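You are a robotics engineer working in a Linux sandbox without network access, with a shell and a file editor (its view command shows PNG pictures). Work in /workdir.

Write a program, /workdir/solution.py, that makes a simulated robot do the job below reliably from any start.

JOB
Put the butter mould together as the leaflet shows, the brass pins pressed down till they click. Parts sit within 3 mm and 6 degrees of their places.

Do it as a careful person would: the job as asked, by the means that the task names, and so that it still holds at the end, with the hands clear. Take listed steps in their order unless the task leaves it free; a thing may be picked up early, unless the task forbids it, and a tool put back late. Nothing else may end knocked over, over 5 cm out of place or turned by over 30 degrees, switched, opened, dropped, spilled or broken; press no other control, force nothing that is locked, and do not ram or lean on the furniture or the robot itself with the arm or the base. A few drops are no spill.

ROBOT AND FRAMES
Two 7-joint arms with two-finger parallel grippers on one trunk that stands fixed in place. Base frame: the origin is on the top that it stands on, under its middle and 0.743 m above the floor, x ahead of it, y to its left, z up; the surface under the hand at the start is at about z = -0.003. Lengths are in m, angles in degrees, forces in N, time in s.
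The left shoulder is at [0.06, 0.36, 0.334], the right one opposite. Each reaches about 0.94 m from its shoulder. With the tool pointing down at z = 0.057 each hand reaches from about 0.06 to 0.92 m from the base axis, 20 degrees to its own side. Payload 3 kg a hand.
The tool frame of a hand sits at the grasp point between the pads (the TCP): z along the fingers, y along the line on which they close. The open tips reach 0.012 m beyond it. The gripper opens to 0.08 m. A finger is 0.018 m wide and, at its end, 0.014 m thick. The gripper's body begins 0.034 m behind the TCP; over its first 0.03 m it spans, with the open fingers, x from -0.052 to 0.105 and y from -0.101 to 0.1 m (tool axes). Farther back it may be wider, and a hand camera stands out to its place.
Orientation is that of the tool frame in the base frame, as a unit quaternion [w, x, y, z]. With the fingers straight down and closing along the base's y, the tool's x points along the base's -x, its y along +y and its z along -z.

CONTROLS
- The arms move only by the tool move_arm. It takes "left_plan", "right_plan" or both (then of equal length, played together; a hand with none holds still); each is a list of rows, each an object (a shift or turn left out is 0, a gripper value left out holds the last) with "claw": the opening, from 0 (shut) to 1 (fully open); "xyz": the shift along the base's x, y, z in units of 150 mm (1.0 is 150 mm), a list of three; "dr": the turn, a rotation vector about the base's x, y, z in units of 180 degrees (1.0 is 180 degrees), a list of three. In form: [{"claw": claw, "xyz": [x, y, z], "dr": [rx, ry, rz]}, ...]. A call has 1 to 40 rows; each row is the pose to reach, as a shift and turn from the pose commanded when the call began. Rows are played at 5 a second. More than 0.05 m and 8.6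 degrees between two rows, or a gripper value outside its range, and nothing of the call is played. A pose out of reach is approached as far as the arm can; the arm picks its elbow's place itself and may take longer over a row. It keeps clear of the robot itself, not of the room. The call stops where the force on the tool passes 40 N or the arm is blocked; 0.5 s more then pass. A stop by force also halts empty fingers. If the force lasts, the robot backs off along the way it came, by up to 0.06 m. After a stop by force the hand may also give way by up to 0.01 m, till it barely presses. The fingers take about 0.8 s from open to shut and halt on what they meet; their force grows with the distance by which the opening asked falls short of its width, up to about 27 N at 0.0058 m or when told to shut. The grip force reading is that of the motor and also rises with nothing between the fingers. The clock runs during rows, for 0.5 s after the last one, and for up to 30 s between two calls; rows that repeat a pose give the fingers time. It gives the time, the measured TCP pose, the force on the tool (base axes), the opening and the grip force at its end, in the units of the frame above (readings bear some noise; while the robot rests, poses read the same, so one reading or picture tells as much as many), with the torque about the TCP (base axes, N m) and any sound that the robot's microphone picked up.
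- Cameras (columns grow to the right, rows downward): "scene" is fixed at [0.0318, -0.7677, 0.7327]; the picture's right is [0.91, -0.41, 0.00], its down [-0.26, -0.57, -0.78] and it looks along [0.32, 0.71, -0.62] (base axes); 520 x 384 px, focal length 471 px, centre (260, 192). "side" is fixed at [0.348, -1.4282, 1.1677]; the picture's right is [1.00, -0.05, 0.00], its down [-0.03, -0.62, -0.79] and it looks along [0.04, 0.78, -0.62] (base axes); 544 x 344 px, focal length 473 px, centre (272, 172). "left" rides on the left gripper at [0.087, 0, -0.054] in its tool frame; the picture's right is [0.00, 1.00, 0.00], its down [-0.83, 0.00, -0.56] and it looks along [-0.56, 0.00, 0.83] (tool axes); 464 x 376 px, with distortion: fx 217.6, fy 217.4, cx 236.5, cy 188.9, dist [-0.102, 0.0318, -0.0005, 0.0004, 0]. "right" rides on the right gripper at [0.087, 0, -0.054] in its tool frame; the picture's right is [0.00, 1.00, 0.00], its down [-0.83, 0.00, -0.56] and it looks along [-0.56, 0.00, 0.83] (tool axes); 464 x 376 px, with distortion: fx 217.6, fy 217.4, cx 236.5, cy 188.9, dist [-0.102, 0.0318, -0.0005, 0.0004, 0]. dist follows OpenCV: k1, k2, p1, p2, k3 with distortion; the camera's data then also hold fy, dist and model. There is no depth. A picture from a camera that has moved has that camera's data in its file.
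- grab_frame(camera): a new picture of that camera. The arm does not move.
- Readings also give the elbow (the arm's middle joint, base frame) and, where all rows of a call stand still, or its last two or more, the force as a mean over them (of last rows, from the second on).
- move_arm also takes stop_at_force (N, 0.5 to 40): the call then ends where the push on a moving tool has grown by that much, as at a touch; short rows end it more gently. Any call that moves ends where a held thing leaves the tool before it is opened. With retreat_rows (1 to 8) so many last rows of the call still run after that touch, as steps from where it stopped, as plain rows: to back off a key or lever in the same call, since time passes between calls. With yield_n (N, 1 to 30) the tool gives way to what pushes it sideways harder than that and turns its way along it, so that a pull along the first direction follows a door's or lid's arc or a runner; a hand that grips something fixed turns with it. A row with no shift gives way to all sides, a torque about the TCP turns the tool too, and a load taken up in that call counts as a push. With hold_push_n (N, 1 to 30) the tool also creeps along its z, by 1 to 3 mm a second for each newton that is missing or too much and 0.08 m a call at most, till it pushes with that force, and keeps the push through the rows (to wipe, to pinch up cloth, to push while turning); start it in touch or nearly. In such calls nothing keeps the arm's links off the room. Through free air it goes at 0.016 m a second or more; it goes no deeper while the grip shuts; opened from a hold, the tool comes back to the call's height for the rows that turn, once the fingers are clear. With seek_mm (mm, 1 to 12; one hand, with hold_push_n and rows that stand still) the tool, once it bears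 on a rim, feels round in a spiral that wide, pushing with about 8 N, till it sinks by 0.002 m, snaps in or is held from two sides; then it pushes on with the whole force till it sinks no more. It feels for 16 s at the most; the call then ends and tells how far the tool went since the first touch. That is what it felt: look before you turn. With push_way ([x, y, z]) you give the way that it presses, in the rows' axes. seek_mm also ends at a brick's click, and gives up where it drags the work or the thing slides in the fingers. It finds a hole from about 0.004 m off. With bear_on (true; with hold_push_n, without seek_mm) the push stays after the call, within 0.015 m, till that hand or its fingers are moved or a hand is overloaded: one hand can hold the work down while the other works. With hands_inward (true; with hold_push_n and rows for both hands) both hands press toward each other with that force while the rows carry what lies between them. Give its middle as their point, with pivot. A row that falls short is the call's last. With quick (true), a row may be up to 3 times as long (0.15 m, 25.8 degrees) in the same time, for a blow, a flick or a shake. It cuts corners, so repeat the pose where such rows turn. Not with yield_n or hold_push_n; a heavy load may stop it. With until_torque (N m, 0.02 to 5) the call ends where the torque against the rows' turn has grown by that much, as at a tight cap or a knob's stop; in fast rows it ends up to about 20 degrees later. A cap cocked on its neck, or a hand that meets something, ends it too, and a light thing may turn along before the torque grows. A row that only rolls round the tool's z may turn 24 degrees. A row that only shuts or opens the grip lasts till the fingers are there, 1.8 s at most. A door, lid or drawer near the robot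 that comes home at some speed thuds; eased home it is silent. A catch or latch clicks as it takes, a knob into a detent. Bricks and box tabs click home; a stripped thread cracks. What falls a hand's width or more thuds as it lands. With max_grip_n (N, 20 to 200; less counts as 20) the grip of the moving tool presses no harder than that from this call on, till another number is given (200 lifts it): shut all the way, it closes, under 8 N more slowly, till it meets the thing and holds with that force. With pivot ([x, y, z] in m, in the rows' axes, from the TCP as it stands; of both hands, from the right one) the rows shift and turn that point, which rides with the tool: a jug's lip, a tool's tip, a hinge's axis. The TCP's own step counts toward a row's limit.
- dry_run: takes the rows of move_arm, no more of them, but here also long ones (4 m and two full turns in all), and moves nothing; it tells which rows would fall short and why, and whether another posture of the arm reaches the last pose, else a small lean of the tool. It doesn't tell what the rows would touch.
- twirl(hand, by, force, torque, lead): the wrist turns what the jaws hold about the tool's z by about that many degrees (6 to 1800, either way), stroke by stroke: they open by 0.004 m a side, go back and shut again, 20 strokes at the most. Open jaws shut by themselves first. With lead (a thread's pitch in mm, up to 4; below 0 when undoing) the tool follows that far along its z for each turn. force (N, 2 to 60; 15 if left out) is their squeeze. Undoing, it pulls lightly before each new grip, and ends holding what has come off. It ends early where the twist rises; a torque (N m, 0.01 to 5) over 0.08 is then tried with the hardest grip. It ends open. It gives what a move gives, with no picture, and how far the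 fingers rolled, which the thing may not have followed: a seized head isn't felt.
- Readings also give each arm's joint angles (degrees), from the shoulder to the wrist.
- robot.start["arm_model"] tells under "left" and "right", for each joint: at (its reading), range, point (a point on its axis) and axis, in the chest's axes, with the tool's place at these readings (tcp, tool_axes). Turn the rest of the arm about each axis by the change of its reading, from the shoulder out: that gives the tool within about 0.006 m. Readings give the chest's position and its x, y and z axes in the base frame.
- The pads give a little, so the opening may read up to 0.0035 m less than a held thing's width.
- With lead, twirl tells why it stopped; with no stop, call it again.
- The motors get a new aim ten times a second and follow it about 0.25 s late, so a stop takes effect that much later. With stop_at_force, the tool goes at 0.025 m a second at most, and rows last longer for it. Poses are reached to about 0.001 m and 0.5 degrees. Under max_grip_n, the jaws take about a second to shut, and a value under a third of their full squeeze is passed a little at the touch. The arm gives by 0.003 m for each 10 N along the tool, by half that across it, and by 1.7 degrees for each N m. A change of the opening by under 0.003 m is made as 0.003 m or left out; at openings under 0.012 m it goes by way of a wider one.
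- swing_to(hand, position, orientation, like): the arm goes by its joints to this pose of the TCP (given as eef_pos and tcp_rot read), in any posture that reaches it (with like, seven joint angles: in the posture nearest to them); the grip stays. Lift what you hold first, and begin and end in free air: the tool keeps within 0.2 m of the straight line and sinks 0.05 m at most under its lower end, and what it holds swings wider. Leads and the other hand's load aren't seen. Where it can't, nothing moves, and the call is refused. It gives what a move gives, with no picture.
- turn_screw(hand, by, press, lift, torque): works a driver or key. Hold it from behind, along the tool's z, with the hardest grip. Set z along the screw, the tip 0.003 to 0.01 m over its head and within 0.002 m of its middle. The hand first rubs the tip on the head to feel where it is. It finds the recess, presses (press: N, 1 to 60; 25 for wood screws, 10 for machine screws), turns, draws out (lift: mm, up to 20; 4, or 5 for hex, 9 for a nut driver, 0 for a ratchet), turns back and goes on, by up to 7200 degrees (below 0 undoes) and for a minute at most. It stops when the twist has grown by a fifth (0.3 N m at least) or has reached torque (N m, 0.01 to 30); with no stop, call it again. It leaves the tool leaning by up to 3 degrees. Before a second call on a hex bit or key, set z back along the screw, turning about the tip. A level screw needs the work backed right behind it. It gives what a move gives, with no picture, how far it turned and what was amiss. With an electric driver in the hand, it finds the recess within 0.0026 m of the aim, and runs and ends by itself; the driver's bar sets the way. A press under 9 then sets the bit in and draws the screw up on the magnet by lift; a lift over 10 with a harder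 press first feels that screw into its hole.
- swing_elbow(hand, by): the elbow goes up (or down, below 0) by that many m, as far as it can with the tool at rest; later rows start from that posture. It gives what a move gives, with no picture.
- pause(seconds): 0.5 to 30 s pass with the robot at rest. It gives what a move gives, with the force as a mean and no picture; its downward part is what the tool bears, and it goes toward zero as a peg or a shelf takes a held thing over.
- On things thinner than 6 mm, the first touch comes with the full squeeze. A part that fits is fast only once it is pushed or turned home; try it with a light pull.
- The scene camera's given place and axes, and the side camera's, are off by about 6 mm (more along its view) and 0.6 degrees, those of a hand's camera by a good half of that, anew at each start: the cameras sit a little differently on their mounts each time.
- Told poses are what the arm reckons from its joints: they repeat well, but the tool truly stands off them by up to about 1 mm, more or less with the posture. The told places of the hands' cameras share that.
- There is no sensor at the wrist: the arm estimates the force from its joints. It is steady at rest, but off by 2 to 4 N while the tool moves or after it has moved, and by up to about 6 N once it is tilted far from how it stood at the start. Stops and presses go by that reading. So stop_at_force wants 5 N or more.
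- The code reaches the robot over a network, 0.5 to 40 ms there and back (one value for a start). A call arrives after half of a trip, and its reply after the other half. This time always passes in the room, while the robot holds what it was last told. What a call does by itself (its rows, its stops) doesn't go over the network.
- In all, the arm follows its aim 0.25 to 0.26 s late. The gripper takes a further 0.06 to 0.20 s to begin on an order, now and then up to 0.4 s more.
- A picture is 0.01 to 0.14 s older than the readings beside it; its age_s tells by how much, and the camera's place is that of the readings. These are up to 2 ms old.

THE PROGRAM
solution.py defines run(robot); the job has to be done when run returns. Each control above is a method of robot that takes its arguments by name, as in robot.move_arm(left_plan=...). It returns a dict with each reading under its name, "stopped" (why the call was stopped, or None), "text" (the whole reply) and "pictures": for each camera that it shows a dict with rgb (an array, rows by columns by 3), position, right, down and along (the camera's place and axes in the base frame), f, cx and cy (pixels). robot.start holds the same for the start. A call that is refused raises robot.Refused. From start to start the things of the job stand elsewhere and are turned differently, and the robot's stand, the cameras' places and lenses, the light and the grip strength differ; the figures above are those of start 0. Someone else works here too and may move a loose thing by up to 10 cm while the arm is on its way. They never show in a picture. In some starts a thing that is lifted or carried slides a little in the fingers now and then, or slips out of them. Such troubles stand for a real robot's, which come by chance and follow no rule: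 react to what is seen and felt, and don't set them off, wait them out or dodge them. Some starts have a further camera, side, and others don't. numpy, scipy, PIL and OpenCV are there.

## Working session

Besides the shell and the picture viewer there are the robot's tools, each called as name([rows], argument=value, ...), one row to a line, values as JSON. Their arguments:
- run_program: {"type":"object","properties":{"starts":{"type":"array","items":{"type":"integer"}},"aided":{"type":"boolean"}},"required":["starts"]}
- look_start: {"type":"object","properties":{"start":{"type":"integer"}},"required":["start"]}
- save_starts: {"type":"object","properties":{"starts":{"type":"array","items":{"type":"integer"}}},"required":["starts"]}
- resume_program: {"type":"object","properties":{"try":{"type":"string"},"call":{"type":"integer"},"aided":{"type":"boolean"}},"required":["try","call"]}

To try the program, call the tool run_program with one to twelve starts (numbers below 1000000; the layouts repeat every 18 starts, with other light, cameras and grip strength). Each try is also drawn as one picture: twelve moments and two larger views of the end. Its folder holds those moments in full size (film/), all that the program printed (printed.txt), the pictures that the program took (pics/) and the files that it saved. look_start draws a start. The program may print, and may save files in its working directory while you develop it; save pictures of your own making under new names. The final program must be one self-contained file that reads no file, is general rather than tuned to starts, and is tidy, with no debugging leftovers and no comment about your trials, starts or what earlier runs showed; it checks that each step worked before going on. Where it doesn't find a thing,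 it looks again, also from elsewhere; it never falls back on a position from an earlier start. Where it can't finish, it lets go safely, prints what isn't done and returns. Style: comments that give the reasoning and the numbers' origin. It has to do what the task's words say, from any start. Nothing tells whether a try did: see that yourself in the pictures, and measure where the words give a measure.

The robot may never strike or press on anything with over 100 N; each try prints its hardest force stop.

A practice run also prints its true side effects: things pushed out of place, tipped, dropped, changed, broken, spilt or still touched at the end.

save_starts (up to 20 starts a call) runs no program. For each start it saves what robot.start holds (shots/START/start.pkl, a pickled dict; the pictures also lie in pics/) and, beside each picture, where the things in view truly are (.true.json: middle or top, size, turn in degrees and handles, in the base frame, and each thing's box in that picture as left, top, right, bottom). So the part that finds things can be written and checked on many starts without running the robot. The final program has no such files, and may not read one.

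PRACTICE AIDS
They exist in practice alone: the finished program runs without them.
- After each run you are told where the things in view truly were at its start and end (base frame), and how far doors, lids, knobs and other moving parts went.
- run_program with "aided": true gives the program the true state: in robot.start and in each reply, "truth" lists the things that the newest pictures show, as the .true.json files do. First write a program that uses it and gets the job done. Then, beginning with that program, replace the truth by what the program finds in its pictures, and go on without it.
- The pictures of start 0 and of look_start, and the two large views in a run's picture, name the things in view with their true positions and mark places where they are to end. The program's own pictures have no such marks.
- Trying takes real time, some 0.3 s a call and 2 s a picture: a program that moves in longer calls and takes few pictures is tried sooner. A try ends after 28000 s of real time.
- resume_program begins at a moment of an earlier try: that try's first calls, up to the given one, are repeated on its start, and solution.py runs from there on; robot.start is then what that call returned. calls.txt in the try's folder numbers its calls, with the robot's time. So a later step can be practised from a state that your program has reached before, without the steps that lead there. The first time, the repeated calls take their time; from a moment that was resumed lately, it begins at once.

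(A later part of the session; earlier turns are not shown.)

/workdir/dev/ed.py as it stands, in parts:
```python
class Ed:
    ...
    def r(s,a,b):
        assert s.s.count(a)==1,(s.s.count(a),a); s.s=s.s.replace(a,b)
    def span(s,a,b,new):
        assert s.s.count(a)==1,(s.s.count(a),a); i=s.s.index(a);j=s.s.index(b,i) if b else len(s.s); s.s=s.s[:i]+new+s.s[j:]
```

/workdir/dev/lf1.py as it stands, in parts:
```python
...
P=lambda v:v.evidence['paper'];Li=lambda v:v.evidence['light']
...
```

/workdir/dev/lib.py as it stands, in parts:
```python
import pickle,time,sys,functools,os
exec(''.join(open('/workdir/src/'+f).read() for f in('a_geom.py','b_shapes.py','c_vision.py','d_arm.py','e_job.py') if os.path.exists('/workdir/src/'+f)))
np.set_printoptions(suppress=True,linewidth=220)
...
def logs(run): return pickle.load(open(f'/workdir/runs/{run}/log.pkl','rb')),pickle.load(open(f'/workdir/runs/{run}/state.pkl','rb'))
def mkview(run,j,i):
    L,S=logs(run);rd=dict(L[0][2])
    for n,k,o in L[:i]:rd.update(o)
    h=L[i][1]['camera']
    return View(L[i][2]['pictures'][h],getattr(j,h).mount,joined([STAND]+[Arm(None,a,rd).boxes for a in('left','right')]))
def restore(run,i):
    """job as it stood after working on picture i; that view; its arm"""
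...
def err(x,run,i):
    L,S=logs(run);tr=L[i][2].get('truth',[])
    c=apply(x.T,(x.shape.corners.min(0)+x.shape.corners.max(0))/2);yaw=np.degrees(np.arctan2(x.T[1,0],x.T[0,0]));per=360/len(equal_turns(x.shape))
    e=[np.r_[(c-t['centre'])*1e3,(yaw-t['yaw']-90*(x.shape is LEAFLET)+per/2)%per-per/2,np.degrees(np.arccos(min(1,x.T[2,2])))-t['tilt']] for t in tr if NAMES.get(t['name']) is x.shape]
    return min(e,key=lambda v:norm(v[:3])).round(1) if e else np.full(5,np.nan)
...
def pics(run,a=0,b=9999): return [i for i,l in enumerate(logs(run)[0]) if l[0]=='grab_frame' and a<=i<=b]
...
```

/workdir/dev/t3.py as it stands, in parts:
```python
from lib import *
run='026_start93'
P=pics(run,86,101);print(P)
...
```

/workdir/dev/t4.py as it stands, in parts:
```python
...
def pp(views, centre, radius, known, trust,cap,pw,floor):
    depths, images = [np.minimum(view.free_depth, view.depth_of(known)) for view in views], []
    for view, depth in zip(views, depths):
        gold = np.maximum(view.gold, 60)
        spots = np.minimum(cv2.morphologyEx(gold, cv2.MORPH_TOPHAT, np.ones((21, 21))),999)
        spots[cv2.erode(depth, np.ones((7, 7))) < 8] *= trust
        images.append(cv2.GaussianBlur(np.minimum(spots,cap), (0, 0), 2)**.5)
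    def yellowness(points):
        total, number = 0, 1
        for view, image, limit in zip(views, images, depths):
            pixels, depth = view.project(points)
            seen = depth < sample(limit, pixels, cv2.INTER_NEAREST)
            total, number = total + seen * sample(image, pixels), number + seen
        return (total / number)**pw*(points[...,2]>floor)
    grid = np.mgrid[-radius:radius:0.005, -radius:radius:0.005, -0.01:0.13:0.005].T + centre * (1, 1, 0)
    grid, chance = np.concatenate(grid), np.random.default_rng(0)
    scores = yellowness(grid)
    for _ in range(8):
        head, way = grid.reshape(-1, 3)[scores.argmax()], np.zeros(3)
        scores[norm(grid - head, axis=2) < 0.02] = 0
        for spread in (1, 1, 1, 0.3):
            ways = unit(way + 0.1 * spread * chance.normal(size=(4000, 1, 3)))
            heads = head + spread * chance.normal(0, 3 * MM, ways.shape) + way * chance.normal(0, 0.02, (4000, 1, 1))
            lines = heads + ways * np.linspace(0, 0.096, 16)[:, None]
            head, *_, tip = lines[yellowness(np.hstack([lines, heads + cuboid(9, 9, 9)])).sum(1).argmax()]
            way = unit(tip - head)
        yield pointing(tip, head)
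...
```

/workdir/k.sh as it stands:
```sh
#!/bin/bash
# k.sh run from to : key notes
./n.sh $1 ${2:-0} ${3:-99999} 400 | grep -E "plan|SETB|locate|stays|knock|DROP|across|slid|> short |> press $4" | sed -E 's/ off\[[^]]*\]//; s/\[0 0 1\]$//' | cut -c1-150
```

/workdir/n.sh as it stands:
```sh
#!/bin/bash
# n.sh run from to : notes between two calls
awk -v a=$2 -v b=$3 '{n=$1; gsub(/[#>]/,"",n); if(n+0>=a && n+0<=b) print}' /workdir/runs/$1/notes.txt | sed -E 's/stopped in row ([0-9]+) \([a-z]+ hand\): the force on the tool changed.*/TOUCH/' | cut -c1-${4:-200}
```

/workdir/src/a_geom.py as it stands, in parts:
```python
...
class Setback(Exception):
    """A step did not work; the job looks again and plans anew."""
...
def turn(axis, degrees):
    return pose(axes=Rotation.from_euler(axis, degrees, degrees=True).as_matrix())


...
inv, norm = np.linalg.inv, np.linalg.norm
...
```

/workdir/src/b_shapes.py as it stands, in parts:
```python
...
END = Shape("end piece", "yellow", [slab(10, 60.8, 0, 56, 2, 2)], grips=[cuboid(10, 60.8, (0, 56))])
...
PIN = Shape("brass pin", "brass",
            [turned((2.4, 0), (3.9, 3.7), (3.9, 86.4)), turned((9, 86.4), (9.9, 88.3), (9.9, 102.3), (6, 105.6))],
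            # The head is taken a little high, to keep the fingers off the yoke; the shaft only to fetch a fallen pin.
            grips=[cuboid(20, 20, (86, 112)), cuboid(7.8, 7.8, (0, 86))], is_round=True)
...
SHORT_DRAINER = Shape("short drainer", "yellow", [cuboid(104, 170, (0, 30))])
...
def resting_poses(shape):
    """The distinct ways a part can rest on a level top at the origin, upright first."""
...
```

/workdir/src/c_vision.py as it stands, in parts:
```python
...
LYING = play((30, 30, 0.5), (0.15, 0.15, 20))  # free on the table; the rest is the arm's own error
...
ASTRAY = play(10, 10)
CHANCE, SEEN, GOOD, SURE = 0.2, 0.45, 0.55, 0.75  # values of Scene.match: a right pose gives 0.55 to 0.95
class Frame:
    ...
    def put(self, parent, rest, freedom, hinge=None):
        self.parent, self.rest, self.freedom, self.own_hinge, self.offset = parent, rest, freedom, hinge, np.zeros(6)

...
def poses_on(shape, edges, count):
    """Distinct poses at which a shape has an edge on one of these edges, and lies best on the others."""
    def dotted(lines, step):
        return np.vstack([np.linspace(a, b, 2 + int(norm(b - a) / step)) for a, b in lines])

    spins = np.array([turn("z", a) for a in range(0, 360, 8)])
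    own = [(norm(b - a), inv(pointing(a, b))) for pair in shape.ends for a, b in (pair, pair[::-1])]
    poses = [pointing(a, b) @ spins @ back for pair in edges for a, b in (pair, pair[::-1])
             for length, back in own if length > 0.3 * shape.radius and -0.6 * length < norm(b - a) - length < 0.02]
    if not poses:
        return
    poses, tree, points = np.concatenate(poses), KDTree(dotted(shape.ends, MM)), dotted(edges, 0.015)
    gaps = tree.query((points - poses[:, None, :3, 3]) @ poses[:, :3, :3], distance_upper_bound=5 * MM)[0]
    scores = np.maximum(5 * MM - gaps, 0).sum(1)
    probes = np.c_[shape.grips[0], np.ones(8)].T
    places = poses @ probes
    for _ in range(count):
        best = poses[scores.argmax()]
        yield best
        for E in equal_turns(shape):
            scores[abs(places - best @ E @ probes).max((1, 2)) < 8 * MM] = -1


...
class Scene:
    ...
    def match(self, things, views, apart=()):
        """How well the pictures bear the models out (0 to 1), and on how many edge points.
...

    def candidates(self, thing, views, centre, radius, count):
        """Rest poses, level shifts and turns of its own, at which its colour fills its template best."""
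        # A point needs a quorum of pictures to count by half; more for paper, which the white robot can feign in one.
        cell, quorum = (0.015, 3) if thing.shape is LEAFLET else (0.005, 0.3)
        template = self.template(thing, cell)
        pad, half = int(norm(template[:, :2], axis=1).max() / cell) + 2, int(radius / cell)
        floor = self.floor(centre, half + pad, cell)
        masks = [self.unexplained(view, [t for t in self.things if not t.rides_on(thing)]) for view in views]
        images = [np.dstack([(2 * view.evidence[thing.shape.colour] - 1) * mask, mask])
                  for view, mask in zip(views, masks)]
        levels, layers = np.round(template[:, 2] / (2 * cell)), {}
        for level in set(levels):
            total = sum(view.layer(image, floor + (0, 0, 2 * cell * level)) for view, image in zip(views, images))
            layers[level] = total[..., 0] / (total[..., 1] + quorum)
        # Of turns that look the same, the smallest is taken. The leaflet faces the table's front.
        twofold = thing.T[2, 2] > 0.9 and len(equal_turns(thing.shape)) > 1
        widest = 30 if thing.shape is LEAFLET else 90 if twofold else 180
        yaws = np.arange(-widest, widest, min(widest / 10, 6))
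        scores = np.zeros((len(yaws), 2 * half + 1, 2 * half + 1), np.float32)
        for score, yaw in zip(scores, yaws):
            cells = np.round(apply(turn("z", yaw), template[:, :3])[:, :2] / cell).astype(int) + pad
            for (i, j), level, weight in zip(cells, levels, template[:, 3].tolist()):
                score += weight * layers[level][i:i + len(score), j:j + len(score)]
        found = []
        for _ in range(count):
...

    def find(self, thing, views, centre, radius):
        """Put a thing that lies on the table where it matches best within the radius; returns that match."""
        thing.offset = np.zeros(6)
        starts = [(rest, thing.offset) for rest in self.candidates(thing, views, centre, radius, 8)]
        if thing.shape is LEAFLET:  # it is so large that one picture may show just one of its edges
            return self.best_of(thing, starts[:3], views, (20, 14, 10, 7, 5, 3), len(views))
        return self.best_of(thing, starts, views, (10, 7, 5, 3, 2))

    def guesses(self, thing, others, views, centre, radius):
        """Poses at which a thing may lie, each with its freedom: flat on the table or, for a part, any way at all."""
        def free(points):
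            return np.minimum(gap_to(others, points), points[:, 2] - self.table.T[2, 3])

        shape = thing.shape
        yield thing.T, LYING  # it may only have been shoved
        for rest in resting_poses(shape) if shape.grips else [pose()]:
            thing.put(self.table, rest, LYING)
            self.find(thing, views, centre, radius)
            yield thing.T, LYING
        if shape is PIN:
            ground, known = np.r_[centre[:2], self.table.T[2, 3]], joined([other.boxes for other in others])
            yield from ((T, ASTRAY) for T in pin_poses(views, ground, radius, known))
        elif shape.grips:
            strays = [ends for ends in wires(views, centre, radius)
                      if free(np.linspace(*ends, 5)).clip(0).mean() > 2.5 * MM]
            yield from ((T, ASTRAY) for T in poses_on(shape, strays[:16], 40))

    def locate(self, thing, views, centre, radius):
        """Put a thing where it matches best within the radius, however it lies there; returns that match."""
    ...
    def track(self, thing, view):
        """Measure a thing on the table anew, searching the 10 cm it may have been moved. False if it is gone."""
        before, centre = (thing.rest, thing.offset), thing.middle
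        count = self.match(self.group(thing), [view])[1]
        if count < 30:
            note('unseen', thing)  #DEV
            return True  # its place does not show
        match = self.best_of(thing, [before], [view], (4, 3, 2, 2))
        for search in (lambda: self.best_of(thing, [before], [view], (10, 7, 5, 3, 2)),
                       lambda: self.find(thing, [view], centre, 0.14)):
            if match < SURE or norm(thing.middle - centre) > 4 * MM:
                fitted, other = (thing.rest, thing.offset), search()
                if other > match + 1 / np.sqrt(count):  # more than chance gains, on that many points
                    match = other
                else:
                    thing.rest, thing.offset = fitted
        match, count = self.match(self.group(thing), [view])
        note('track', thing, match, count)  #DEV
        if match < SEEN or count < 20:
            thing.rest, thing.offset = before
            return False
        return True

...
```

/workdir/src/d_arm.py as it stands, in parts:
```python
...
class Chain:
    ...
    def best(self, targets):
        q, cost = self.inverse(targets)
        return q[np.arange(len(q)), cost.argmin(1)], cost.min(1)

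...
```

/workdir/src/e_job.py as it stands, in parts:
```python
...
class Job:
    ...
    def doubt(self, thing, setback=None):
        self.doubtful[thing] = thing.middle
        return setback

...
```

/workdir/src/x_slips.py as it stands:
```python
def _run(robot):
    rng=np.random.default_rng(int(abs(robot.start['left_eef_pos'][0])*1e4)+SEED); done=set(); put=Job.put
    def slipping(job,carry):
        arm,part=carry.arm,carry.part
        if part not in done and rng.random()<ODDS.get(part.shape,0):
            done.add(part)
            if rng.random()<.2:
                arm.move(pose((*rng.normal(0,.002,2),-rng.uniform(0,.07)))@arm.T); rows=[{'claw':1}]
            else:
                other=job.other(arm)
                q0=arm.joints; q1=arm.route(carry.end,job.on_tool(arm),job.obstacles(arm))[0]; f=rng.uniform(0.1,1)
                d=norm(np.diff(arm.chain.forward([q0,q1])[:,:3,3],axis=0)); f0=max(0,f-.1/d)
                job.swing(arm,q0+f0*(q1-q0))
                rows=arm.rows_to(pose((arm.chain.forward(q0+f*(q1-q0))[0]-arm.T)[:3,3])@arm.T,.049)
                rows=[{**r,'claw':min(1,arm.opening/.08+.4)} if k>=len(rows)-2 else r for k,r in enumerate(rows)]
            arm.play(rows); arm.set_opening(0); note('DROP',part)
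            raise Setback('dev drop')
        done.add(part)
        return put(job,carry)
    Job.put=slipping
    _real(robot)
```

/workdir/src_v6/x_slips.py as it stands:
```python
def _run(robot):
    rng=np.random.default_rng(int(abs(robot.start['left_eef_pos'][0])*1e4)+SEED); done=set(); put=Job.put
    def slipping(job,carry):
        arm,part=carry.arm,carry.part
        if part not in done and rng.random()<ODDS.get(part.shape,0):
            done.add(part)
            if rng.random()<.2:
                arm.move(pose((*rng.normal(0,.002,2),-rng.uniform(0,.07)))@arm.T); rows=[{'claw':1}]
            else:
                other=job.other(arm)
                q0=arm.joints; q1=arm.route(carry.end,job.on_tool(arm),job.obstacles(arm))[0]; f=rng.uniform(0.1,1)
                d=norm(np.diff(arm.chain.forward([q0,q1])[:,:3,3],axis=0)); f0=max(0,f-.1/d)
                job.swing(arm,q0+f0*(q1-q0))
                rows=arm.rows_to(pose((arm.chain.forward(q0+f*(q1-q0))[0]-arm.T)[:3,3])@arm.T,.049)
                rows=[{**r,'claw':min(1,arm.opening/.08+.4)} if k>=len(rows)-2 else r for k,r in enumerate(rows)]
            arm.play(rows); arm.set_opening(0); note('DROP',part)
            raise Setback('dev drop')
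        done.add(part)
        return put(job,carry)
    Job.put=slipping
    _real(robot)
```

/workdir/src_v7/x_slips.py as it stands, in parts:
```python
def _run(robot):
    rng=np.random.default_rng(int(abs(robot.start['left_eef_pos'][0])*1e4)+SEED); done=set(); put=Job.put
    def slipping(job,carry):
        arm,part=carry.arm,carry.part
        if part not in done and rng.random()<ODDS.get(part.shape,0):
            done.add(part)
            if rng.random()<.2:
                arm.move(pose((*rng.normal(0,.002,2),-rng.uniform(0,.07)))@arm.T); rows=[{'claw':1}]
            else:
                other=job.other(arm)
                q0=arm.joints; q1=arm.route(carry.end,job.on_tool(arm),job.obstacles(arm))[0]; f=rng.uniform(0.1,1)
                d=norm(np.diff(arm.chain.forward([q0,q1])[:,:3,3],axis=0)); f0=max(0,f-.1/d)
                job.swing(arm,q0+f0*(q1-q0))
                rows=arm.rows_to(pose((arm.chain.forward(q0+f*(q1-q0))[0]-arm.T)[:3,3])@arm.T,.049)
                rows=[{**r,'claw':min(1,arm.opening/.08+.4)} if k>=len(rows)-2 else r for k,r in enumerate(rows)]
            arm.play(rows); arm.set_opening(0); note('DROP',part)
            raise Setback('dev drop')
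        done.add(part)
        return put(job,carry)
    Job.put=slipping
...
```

```bash
cd /workdir && ./k.sh 027_start93 0 | cut -c1-130; echo; ./k.sh 028_start93 0 | cut -c1-130
```

```text
7> stays <grooved err[-8.2 -7.4 0.7 176.3 139]> 0.26
7> locate <grooved err[-2.8 -6 1.3 179.9 139]> 0.52 [0.01 0.05 0.08 0.52]
19> stays <grooved err[-7.4 -7.7 0.7 176.9 139]> 0.25
19> locate <grooved err[0.5 -0.2 0.6 179.8 139]> 0.84 [0.83 0.84 0.84 0.84]
19> plan left <grooved err[0.5 -0.2 0.6 179.8 139]> 8.53 Carry 0.01 -0.76 -1.00 seat [0 0.033 0.014] 
45> short -0.47 1 <grooved err[0.1 -0.4 -0.6 -179.6 180]>
50> plan left <end err[1.1 -4.2 0 -0.3 12]> 1.49 Carry 0.01 -1.00 -1.00 seat [0.06 0 0.022] 
61> SETBACK the left arm met something on the way to the end piece
68> stays <end err[1.1 -4.4 0.1 -0.3 12]> 0.38
68> locate <end err[0.9 -4.5 0.1 -0.3 12]> 0.37 [0 0.01 0.04 0.37]
80> stays <end err[0.9 -4.5 -0.1 -0.4 12]> 0.27
80> locate <end err[0.3 0.3 0.2 0.1 12]> 0.77 [0.76 0.77 0.77 0.77]
80> plan left <end err[1.3 -4.9 -0.2 -0.2 12]> 1.87 Carry 0.01 -0.97 -0.97 seat [0.06 0 0.022] 
104> short -0.65 1 <end err[0.9 0.2 -0.6 -0.2 0]>
109> plan left <end err[0.4 0.2 0.3 0 12]> 7.54 Carry 0.01 -0.87 -0.89 TABLE [0.18 -0.3 0] 
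134> short 1.98 1 <end err[0.5 -0.1 2.3 -0.2 0]>
137> plan right <end err[0.3 0 0.4 0 0]> 0.63 Carry 0.01 -1.00 -1.00 seat [-0.06 0 0.022] 
165> short 0.04 1 <end err[0.3 0.2 0.4 -0.2 0]>
170> plan right <yoke err[-0.2 -0.2 0.3 -0 0]> 0.00 Carry 0.02 -1.00 -1.00 seat [0.078 0 0.058] 
185> SETBACK the right arm did not get through
192> stays <yoke err[23.7 -26.4 0.3 -26 0]> 0.00
192> locate <yoke err[0.2 0.5 0.5 -0.1 0]> 0.69 [0.15 0.19 0.24 0.69]
192> plan right <yoke err[0.2 0.5 0.5 -0.1 0]> 0.00 Carry 0.02 -1.00 -1.00 seat [0.078 0 0.058] 
216> short -0.33 1 <yoke err[1 0.2 -0 -0.5 0]>
221> plan right <yoke err[0.4 -0 0.3 0.5 0]> 2.13 Carry 0.02 -0.97 -0.97 seat [-0.078 0 0.058] 
246> short -0.46 1 <yoke err[0.2 0.1 0.1 -0.1 0]>
251> plan left <brass err[-2.7 -3.8 0.2 2.6 6]> 0.99 Carry 0.02 -1.00 -1.00 seat [0.078 0 0.008] 
258> SETBACK the left arm does not see the brass pin
264> stays <brass err[-1.7 -2.1 -0.2 2.7 6]> 0.25
264> locate <brass err[2.9 1.7 -0.1 8.2 6]> 0.53 [0.3 0.33 0.42 0.53]
276> stays <brass err[-1.7 -2.1 -0.3 2.6 6]> 0.23
276> locate <brass err[0.2 -0.1 -0.5 2.9 6]> 0.62 [0.22 0.36 0.54 0.62]
276> plan left <brass err[-2.5 2.3 -0.3 2.6 7]> 0.97 Carry 0.02 -1.00 -1.00 seat [0.078 0 0.008] 
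280> SETBACK the left arm does not see the brass pin
286> stays <brass err[-4.2 2.4 -0.2 2.6 7]> 0.29
286> locate <brass err[15.2 -5.7 2.2 9.9 7]> 0.47 [0.29 0.29 0.37 0.47]
298> stays <brass err[-3.6 2.3 -0.3 2.6 7]> 0.23
298> locate <brass err[1.3 -1.2 -0.4 13.3 7]> 0.38 [0.23 0.3 0.35 0.38]
312> locate <brass err[-0.4 0.2 -0.5 -13.3 7]> 0.60 [0.21 0.38 0.59 0.6]
318> stays <brass err[-4 2.3 0 2.6 7]> 0.23
318> locate <brass err[2.4 -1.4 0 9.8 7]> 0.48 [0.33 0.36 0.38 0.48]
330> stays <brass err[-3.3 2.1 -0.3 2.6 7]> 0.26
330> locate <brass err[-0.6 0.4 -0.6 -13.8 7]> 0.64 [0.22 0.24 0.43 0.64]
330> plan left <brass err[-0.6 0.4 -0.6 -13.8 7]> 0.95 Carry 0.02 -0.99 -0.97 seat [0.078 0 0.008] 
357> short 4.53 1 <brass err[-0.2 -1.3 0.2 -14.4 1]>
374> press right True 1.98 [-0 -0 -0.118 -0 -0 -2.618]
377> plan left <brass err[0.4 0.4 -0.3 3.2 6]> 3.67 Carry 0.02 -0.83 -0.77 seat [-0.078 0 0.008] 
406> across 2 <brass err[-0.1 -0.7 -3.6 3.8 1]> <base off[-7.4 6.5 -0.1 -0 0.1 2.9] err[0.2 0.1 0.3 -0.1 0]> [0.08 0.02 0.12 -0.02
412> short 0.63 1 <brass err[0.4 -1 -4.3 3.5 0]>
432> press right True 0.46 [-0 -0 -0.118 -0 -0 -2.88]
435> plan right <presser err[-0.2 -1 0.2 0 0]> 0.00 Carry 0.03 -1.00 -1.00 seat [0 0 0.038] 
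461> across 2 <presser err[-0 0.3 0.7 -0.3 0]> <base off[-7 6.7 0.8 0 0.2 2.8] err[0.6 0.2 1.2 -0.2 0]> [-0 0.29 0.09 -0.06 -0.02 
464> short -0.31 1 <presser err[0.6 0.7 0.9 0.1 0]>

7> stays <grooved err[35.2 67.6 21.4 -125.9 95]> 0.06
7> locate <grooved err[46.2 -20.6 67.4 67.1 95]> 0.10 [0.05 0.05 0.09 0.1]
19> stays <grooved err[36.7 70.3 21.3 -123 95]> 0.09
19> locate <grooved err[0.4 -0.2 0.2 179.7 95]> 0.67 [0.67 0.67 0.67 0.67]
19> knocked <short err[-14.4 45.1 -0 178.3 0]> 0.16 772
25> stays <short err[-5.5 43.3 -0 175.7 0]> 0.05
25> locate <short err[0.3 0.2 0 -0.5 0]> 0.70 [0.19 0.7]
26> plan left <grooved err[0.6 -0.2 0.6 179.8 95]> 14.48 Carry 0.06 -0.94 -0.45 TABLE [0.044 -0.298 0.088] [-1 0 0]
51> short -0.05 1 <grooved err[0.4 -0 0.4 137.5 90]>
54> plan left <grooved err[0 -0.5 0.4 63.1 90]> 3.99 Carry 0.01 -0.89 -0.45 seat [0 0.033 0.014] 
83> across 2 <grooved err[0.1 0.4 0 179.9 180]> <base off[-6.3 5.4 -0.5 0 -0.1 2.8] err[0 -0.3 -0.1 -0.2 0]> [-0.09 -0.08 0.05 0.0
88> short -0.63 1 <grooved err[-0.2 0.3 -0.7 179.8 180]>
93> plan left <end err[-0.5 -0.9 0.1 -0.5 0]> 1.47 Carry 0.01 -1.00 -1.00 seat [0.06 0 0.022] 
117> short -0.06 1 <end err[0.2 -0.1 0 -0.2 0]>
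122> plan left <end err[0.4 -4 -0.2 -0.4 12]> 5.66 Carry 0.01 -1.00 -1.00 TABLE [0.06 -0.27 0] 
133> SETBACK the left arm met something on the way to the end piece
140> stays <end err[0.8 -3.8 -0.2 -0.6 12]> 0.44
140> locate <end err[1.3 -3.7 -0.3 -0.7 12]> 0.44 [0.04 0.05 0.13 0.44]
152> stays <end err[1 -3.9 -0.2 -0.6 12]> 0.44
152> locate <end err[-0.3 0.3 -0.1 -0.5 12]> 0.78 [0.77 0.78 0.78 0.78]
152> plan left <end err[-0.3 0.3 -0.1 -0.5 12]> 6.88 Carry 0.01 -0.95 -0.97 TABLE [0.06 -0.27 0] 
176> short 0.28 1 <end err[0.3 -0.6 0.7 0.2 0]>
179> plan right <end err[0.2 0.3 0.4 0 0]> 0.64 Carry 0.01 -1.00 -1.00 seat [-0.06 0 0.022] 
207> short -0.20 1 <end err[-0.3 0.6 0.1 -0 0]>
212> plan right <yoke err[-0.1 0.3 0.3 -0 0]> 0.01 Carry 0.02 -1.00 -1.00 seat [0.078 0 0.058] 
236> short -0.54 1 <yoke err[-0.3 -0.1 -0.1 -0.1 0]>
241> plan right <yoke err[0.4 -0 0.4 0.5 0]> 2.11 Carry 0.02 -0.97 -0.97 seat [-0.078 0 0.058] 
282> across 1 <yoke err[-0 0.1 1 0.2 1]> <base off[-6.7 6 0.2 -0.1 -0.2 2.8] err[-0.3 0.5 0.6 -0.2 0]> [0 0 0 0 0 0] -0.00 [0.707 
285> short 0.40 1 <yoke err[-0.4 -0.2 0.8 -0.4 0]>
290> plan left <brass err[-3.3 1.7 -0.8 14.6 8]> 0.94 Carry 0.02 -0.97 -0.97 seat [0.078 0 0.008] 
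297> SETBACK things near the brass pin have been moved
297> plan left <brass err[-101.8 -28.9 -0.1 14.7 8]> 0.94 Carry 0.02 -0.97 -0.97 seat [0.078 0 0.008] 
301> SETBACK things near the brass pin have been moved
301> plan left <brass err[-4.1 2.6 -0.3 14.8 8]> 0.94 Carry 0.02 -0.97 -0.97 seat [0.078 0 0.008] 
309> SETBACK the left arm does not see the brass pin
316> stays <brass err[-3.9 1.8 -0.3 14.8 8]> 0.28
316> locate <brass err[22.3 -4 2.3 -7.3 8]> 0.40 [0.33 0.33 0.38 0.4]
328> stays <brass err[-3.1 1.8 -0.7 14.8 8]> 0.21
328> locate <brass err[0.1 0.2 -0.7 -2.3 8]> 0.64 [0.21 0.32 0.64 0.64]
328> plan left <brass err[0.2 0.5 -0.5 -0.3 4]> 0.95 Carry 0.02 -1.00 -1.00 seat [0.078 0 0.008] 
355> short 1.49 1 <brass err[2 -0.5 -2.7 -0.4 2]>
373> press right True 0.39 [-0 -0 -0.118 -0 0 -0.524]
376> plan left <brass err[-0.1 0 -0.5 -2.3 8]> 3.54 Carry 0.02 -0.84 -0.77 seat [-0.078 0 0.008] 
393> SETBACK the left arm cannot reach its goal
393> plan left <brass err[1 0.1 0.1 -1 8]> 2.39 Carry 0.02 -0.84 -0.77 seat [-0.078 0 0.008] 
428> short 4.77 1 <brass err[-0.6 0.5 0.9 -1.3 1]>
447> press right True 0.52 [-0 -0 -0.118 -0 -0 -2.356]
450> plan right <presser err[0.3 -0.5 0.3 0.2 0]> 0.00 Carry 0.03 -1.00 -1.00 seat [0 0 0.038] 
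464> SETBACK the presser slipped out of the fingers
473> stays <presser err[-0 0.5 0.3 -0 0]> 0.74
473> plan right <presser err[-0 0.5 0.3 -0 0]> 0.00 Carry 0.03 -1.00 -1.00 seat [0 0 0.038] 
499> short 0.41 1 <presser err[0.7 0.6 0.6 -0 0]>
```

```bash
cd /workdir/dev && cat > e1.py <<'E'
from ed import Ed
with Ed('c_vision.py') as e:
    e.r('''    def candidates(self, thing, views, centre, radius, count):
        """Rest poses, level shifts and turns of its own, at which its colour fills its template best."""''',
'''    def candidates(self, thing, views, centre, radius, widest):
        """Eight rest poses, level shifts and turns of its own, at which its colour fills its template best."""''')
    e.r("else 90 if twofold else 180","else 90 if twofold else widest")
    e.r('''        for _ in range(count):
            k, i, j = np.unravel_index''','''        for _ in range(8):
            k, i, j = np.unravel_index''')
    e.r('''    def find(self, thing, views, centre, radius):
        """Put a thing that lies on the table where it matches best within the radius; returns that match."""''',
'''    def find(self, thing, views, centre, radius, widest=180):
        """Put a thing on the table where it matches best, within the radius and widest turn; returns that match."""''')
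    e.r("self.candidates(thing, views, centre, radius, 8)","self.candidates(thing, views, centre, radius, widest)")
    e.span('''        shape = thing.shape
        yield thing.T, LYING''','''        if shape is PIN:
            ground''','''        shape, before = thing.shape, thing.T
        for freedom in (LYING, ASTRAY) if shape.grips else [LYING]:
            yield before, freedom  # it may only have been shoved, or lean in its slot
        for rest in resting_poses(shape) if shape.grips else [inv(self.table.T) @ before]:
            thing.put(self.table, rest, LYING)
            self.find(thing, views, centre, radius, 180 if shape.grips else 90)  # only what falls turns right round
            yield thing.T, LYING
''')
    e.r("self.find(thing, [view], centre, 0.14)","self.find(thing, [view], centre, 0.14, 90)")
E
PYTHONPATH=. python e1.py; cat > n2.py <<'E'
from lib import *
import lib
def logs2(run):
    L,S=logs(run);L[0]=(L[0][0],L[0][1],{**logs('026_start93')[0][0][2],**L[0][2]})
for run,a,b,name in(('027_start93',61,68,END),('027_start93',258,264,PIN),('027_start93',280,286,PIN),('027_start93',280,298,PIN),('028_start93',133,140,END),('028_start93',309,316,PIN),('026_start93',201,207,SHORT_DRAINER),('026_start93',304,310,SHORT_DRAINER)):
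    logs2(run);P=pics(run,a+1,b);S=logs(run)[1]
    j,v,arm=restore(run,max(k for k in S if k<=a));V=[mkview(run,j,i) for i in P]
    for p in [t for t in j.scene.things if t.shape is name and t not in j.seated]:
        keep=(p.parent,p.local,p.freedom);e0=err(p,run,P[-1]);m=j.scene.locate(p,V,p.middle,.3)
        print(run,P,p.shape.name,e0,'%.2f'%m,err(p,run,P[-1]),np.round([r[0] for r in j.scene.results[:3]],2));p.put(*keep)
E
python n2.py
```

```text
027_start93 [65, 68] end piece [  2.   -4.2   0.1   0.1 -11.9] 0.58 [-1.3 -0.1 -5.9 -0.3 -3.7] [0.53 0.58 0.01]
027_start93 [65, 68] end piece [  2.1  -4.1   0.    0.1 -11.9] 0.36 [  0.9  -4.5   0.1  -0.3 -11.9] [0.36 0.36 0.  ]
027_start93 [261, 264] brass pin [-4.3  2.8 -0.2  2.6 -7. ] 0.49 [11.1  1.  -1.4 -6.4  3. ] [0.28 0.29 0.  ]
027_start93 [261, 264] brass pin [-2.9 -2.7 -0.2  2.6 -6. ] 0.55 [  2.9   1.9  -0.1 -10.7  -6. ] [0.55 0.52 0.  ]
027_start93 [283, 286] brass pin [-3.6  2.8  0.1  2.7 -7. ] 0.47 [15.2 -5.7  2.2  9.9  8.9] [0.35 0.26 0.  ]
027_start93 [283, 286] brass pin [ 0.7 -0.1 -0.2  3.  -0.3] 0.73 [ 0.4  0.  -0.1  6.2 -0.3] [0.73 0.71 0.  ]
027_start93 [283, 286, 289, 292, 295, 298] brass pin [-3.6  2.8  0.1  2.7 -7. ] 0.44 [-0.9  0.6 -5.   2.6 -1.7] [0.38 0.44 0.  ]
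027_start93 [283, 286, 289, 292, 295, 298] brass pin [ 0.7 -0.1 -0.2  3.  -0.3] 0.68 [ 0.2 -0.  -0.2  4.4 -0.3] [0.68 0.65 0.  ]
028_start93 [137, 140] end piece [ -0.1  -4.6  -0.3  -0.5 -11.9] 0.72 [  0.1  -1.1 -12.9  -0.3  -3.2] [0.45 0.72 0.05]
028_start93 [313, 316] brass pin [-4.   1.8 -0.4 14.8 -7.8] 0.40 [22.3 -4.   2.3 -7.3 13. ] [0.31 0.19 0.  ]
028_start93 [313, 316] brass pin [-2.3  1.3 -0.2 -0.2 -3.8] 0.64 [-0.   0.3 -0.2 13.5  0. ] [0.59 0.64 0.  ]
026_start93 [204, 207] short drainer [-17.8 -30.3   0.4  -3.5   0. ] 0.70 [ 0.6  0.4 -0.1 -0.1  0.1] [0.  0.7]
026_start93 [307, 310] short drainer [-28.8   8.1   0.  173.4   0. ] 0.65 [  -0.1   -0.2   -0.3 -179.7    0.1] [0.08 0.65]
```

```bash
cd /workdir/dev && cat > e1.py <<'E'
from ed import Ed
with Ed('c_vision.py') as e:
    e.r('''        for freedom in (LYING, ASTRAY) if shape.grips else [LYING]:
            yield before, freedom  # it may only have been shoved, or lean in its slot
''','''        yield before, LYING  # it may only have been shoved
        if shape in (END, PIN):  # or jolted, so that it leans as far as its slot in the drainer lets it
            step, lean = (180, 12) if shape is END else (45, 7)
            for heading in range(0, 360, step):
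                yield before @ turn("z", heading) @ turn("y", lean) @ turn("z", -heading), LYING
''')
E
PYTHONPATH=. python e1.py; sed -i 's/results\[:3\]/results[:9]/' n2.py; python n2.py
```

```text
027_start93 [65, 68] end piece [  2.   -4.2   0.1   0.1 -11.9] 0.82 [-0.  -0.6 -0.5 -0.3  0. ] [0.53 0.31 0.82 0.01 0.   0.04 0.01]
027_start93 [65, 68] end piece [  2.1  -4.1   0.    0.1 -11.9] 0.82 [ 0.4  0.3 -0.4  0.   0.1] [0.36 0.4  0.82 0.   0.   0.04 0.01]
027_start93 [261, 264] brass pin [-4.3  2.8 -0.2  2.6 -7. ] 0.75 [ -0.3  -0.2  -0.6 -11.1  -0. ] [0.28 0.24 0.75 0.39 0.19 0.15 0.16 0.13 0.25]
027_start93 [261, 264] brass pin [-2.9 -2.7 -0.2  2.6 -6. ] 0.74 [ 0.  -0.5 -0.6  5.3  1. ] [0.55 0.23 0.42 0.74 0.69 0.66 0.24 0.27 0.25]
027_start93 [283, 286] brass pin [-3.6  2.8  0.1  2.7 -7. ] 0.67 [ -0.3  -0.1  -0.3 -13.2  -0. ] [0.35 0.67 0.67 0.51 0.25 0.27 0.21 0.16 0.24]
027_start93 [283, 286] brass pin [ 0.7 -0.1 -0.2  3.  -0.3] 0.73 [ 0.4  0.  -0.1  6.2 -0.3] [0.73 0.34 0.32 0.4  0.52 0.45 0.5  0.64 0.49]
027_start93 [283, 286, 289, 292, 295, 298] brass pin [-3.6  2.8  0.1  2.7 -7. ] 0.67 [ -0.2   0.   -0.4 -13.7  -0. ] [0.38 0.67 0.67 0.61 0.3  0.25 0.08 0.22 0.21]
027_start93 [283, 286, 289, 292, 295, 298] brass pin [ 0.7 -0.1 -0.2  3.  -0.3] 0.68 [ 0.2 -0.  -0.2  4.4 -0.3] [0.68 0.29 0.31 0.38 0.41 0.42 0.45 0.54 0.58]
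028_start93 [137, 140] end piece [ -0.1  -4.6  -0.3  -0.5 -11.9] 0.84 [-0.4  0.3 -0.4 -0.6 -0.1] [0.45 0.27 0.84 0.05 0.   0.12 0.04]
028_start93 [313, 316] brass pin [-4.   1.8 -0.4 14.8 -7.8] 0.67 [ 1.  -0.3 -0.6 -3.2 -0.8] [0.31 0.33 0.67 0.64 0.31 0.17 0.16 0.15 0.24]
028_start93 [313, 316] brass pin [-2.3  1.3 -0.2 -0.2 -3.8] 0.61 [-1.2  0.1 -0.7  2.9  3.1] [0.59 0.56 0.61 0.6  0.45 0.43 0.27 0.25 0.34]
026_start93 [204, 207] short drainer [-17.8 -30.3   0.4  -3.5   0. ] 0.70 [ 0.6  0.4 -0.1 -0.1  0.1] [0.  0.7]
026_start93 [307, 310] short drainer [-28.8   8.1   0.  173.4   0. ] 0.65 [  -0.1   -0.2   -0.3 -179.7    0.1] [0.08 0.65]
```

```bash
cd /workdir/dev && cat > t2.py <<'E'
import glob,re,collections,numpy as np
R=collections.defaultdict(list)
for f in sorted(glob.glob('/workdir/runs/02[2-8]*/notes.txt')):
    for l in open(f):
        m=re.match(r'(\d+)> aim <(\w+) off\[([^]]*)\] err\[([^]]*)\]> (\S+) (\d+)',l)
        if m:
            e=np.array(m[4].split(),float);R[m[2]].append((float(m[5]),int(m[6]),np.linalg.norm(e[:3]),e[4]))
for k,v in R.items():
    v=np.array(v);good=v[:,2]<2.2
    print(k,len(v),'good',np.percentile(v[good,0],[0,2,5,10,25,50]).round(2),'bad',[tuple(x.round(2).tolist()) for x in v[~good]])
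E
python t2.py
```

```text
print 71 good [0.88 0.89 0.9  0.93 0.95 0.96] bad [(0.97, 185.0, 2.26, 0.0), (0.84, 141.0, 2.91, 0.0), (0.97, 185.0, 2.81, 0.0), (0.96, 140.0, 2.83, 0.0), (0.97, 187.0, 2.55, 0.0), (0.51, 135.0, 13.89, 0.0)]
grooved 172 good [0.49 0.62 0.71 0.76 0.82 0.86] bad [(0.83, 185.0, 2.2, 0.0), (0.88, 147.0, 2.82, 0.0), (0.88, 183.0, 2.79, 0.0), (0.86, 144.0, 3.04, 0.0), (0.82, 181.0, 2.93, 0.0), (0.88, 146.0, 2.47, 0.0), (0.86, 185.0, 2.27, 0.0), (0.89, 130.0, 3.23, 0.0), (0.89, 165.0, 3.17, 0.0), (0.9, 124.0, 3.6, 0.0), (0.85, 169.0, 3.75, 0.0), (0.9, 127.0, 3.61, 0.0), (0.79, 173.0, 3.69, 0.0), (0.88, 142.0, 3.68, 0.0), (0.88, 183.0, 3.45, 0.0), (0.71, 143.0, 3.49, 0.0), (0.84, 184.0, 3.42, 0.0), (0.82, 153.0, 4.59, 3.0), (0.58, 199.0, 4.36, 3.0)]
end 216 good [0.49 0.69 0.71 0.74 0.79 0.85] bad [(0.9, 48.0, 2.62, 0.0), (0.91, 68.0, 2.59, 0.0), (0.88, 48.0, 2.49, 0.0), (0.91, 68.0, 2.29, 0.0), (0.86, 48.0, 3.43, 0.0), (0.9, 69.0, 3.46, 0.0), (0.81, 48.0, 3.46, 0.0), (0.91, 69.0, 3.76, 0.0), (0.83, 65.0, 3.82, 0.0), (0.8, 90.0, 3.63, 0.0), (0.89, 49.0, 2.46, 90.0), (0.88, 77.0, 2.38, 90.0), (0.52, 49.0, 4.85, 12.0), (0.6, 71.0, 5.15, 12.0), (0.61, 53.0, 4.78, 12.0), (0.49, 74.0, 4.61, 12.0), (0.68, 49.0, 5.06, 12.0), (0.41, 70.0, 5.19, 12.0), (0.56, 53.0, 4.5, 12.0), (0.38, 73.0, 4.61, 12.0)]
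yoke 154 good [0.84 0.89 0.9  0.91 0.92 0.94] bad [(0.94, 105.0, 3.1, 0.0), (0.95, 140.0, 3.05, 0.0), (0.95, 105.0, 2.97, 0.0), (0.96, 140.0, 2.94, 0.0), (0.87, 104.0, 2.77, 0.0), (0.91, 138.0, 2.53, 0.0), (0.8, 133.0, 3.32, 90.0), (0.83, 169.0, 3.04, 90.0), (0.94, 78.0, 5.47, 90.0), (0.94, 112.0, 4.82, 90.0), (0.94, 104.0, 3.33, 0.0), (0.95, 141.0, 3.36, 0.0), (0.95, 111.0, 3.98, 0.0), (0.94, 143.0, 3.72, 0.0), (0.93, 92.0, 2.21, 0.0), (0.94, 84.0, 4.28, 0.0), (0.91, 153.0, 2.2, 0.0), (0.95, 100.0, 2.77, 0.0), (0.96, 135.0, 3.34, 0.0)]
brass 184 good [0.33 0.45 0.46 0.47 0.54 0.7 ] bad [(0.67, 22.0, 3.12, 0.0), (0.6, 33.0, 2.94, 0.0), (0.87, 67.0, 3.22, 86.0), (0.81, 76.0, 3.34, 86.0), (0.67, 21.0, 2.77, 0.0), (0.57, 33.0, 2.57, 0.0), (0.24, 3.0, 4.81, 0.0), (0.66, 24.0, 4.52, 0.0), (0.65, 21.0, 3.77, 0.0), (0.77, 30.0, 4.06, 0.0), (0.68, 82.0, 3.23, 85.0), (0.37, 47.0, 3.3, 4.0), (0.34, 98.0, 3.68, 4.0), (0.28, 36.0, 3.82, 5.0), (0.22, 57.0, 3.52, 5.0), (0.7, 35.0, 2.39, 0.0), (0.74, 55.0, 3.2, 0.0), (0.72, 41.0, 2.33, 0.0), (0.72, 67.0, 2.2, 0.0), (0.59, 46.0, 3.58, 0.0), (0.77, 91.0, 2.56, 0.0), (0.07, 34.0, 3.97, 6.0), (0.15, 36.0, 4.56, 7.0), (0.0, 0.0, 101.93, 4.0), (0.0, 0.0, 2.65, 4.0), (0.13, 28.0, 4.22, 8.0), (0.13, 46.0, 4.4, 8.0)]
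presser 64 good [0.58 0.6  0.61 0.63 0.75 0.8 ] bad [(0.74, 120.0, 2.99, 0.0), (0.81, 171.0, 2.98, 0.0), (0.76, 121.0, 3.4, 0.0), (0.82, 176.0, 3.08, 0.0), (0.8, 161.0, 2.3, 0.0)]
```

```bash
cd /workdir/dev && cat > e1.py <<'E'
from ed import Ed
with Ed('e_job.py') as e:
    e.r('''            if match < 0.25 and count > 30:
''','''            if match < (0.4 if part.shape is PIN else GOOD) and count > 25 and part not in self.confirmed:
                raise self.doubt(part, Setback(f"the {part.shape.name} does not seem to lie as it did"))
            if match < 0.25 and count > 30:
''')
E
PYTHONPATH=. python e1.py; cd ..; ./build.sh dev "$(cat src/x_slips.py; echo 'SEED=1;ODDS={BLOCK:.3,SIDE:.4,END:.3,YOKE:.3,PIN:.25,PRESSER:.3}')"
```

```text
2115 ../solution.py
```

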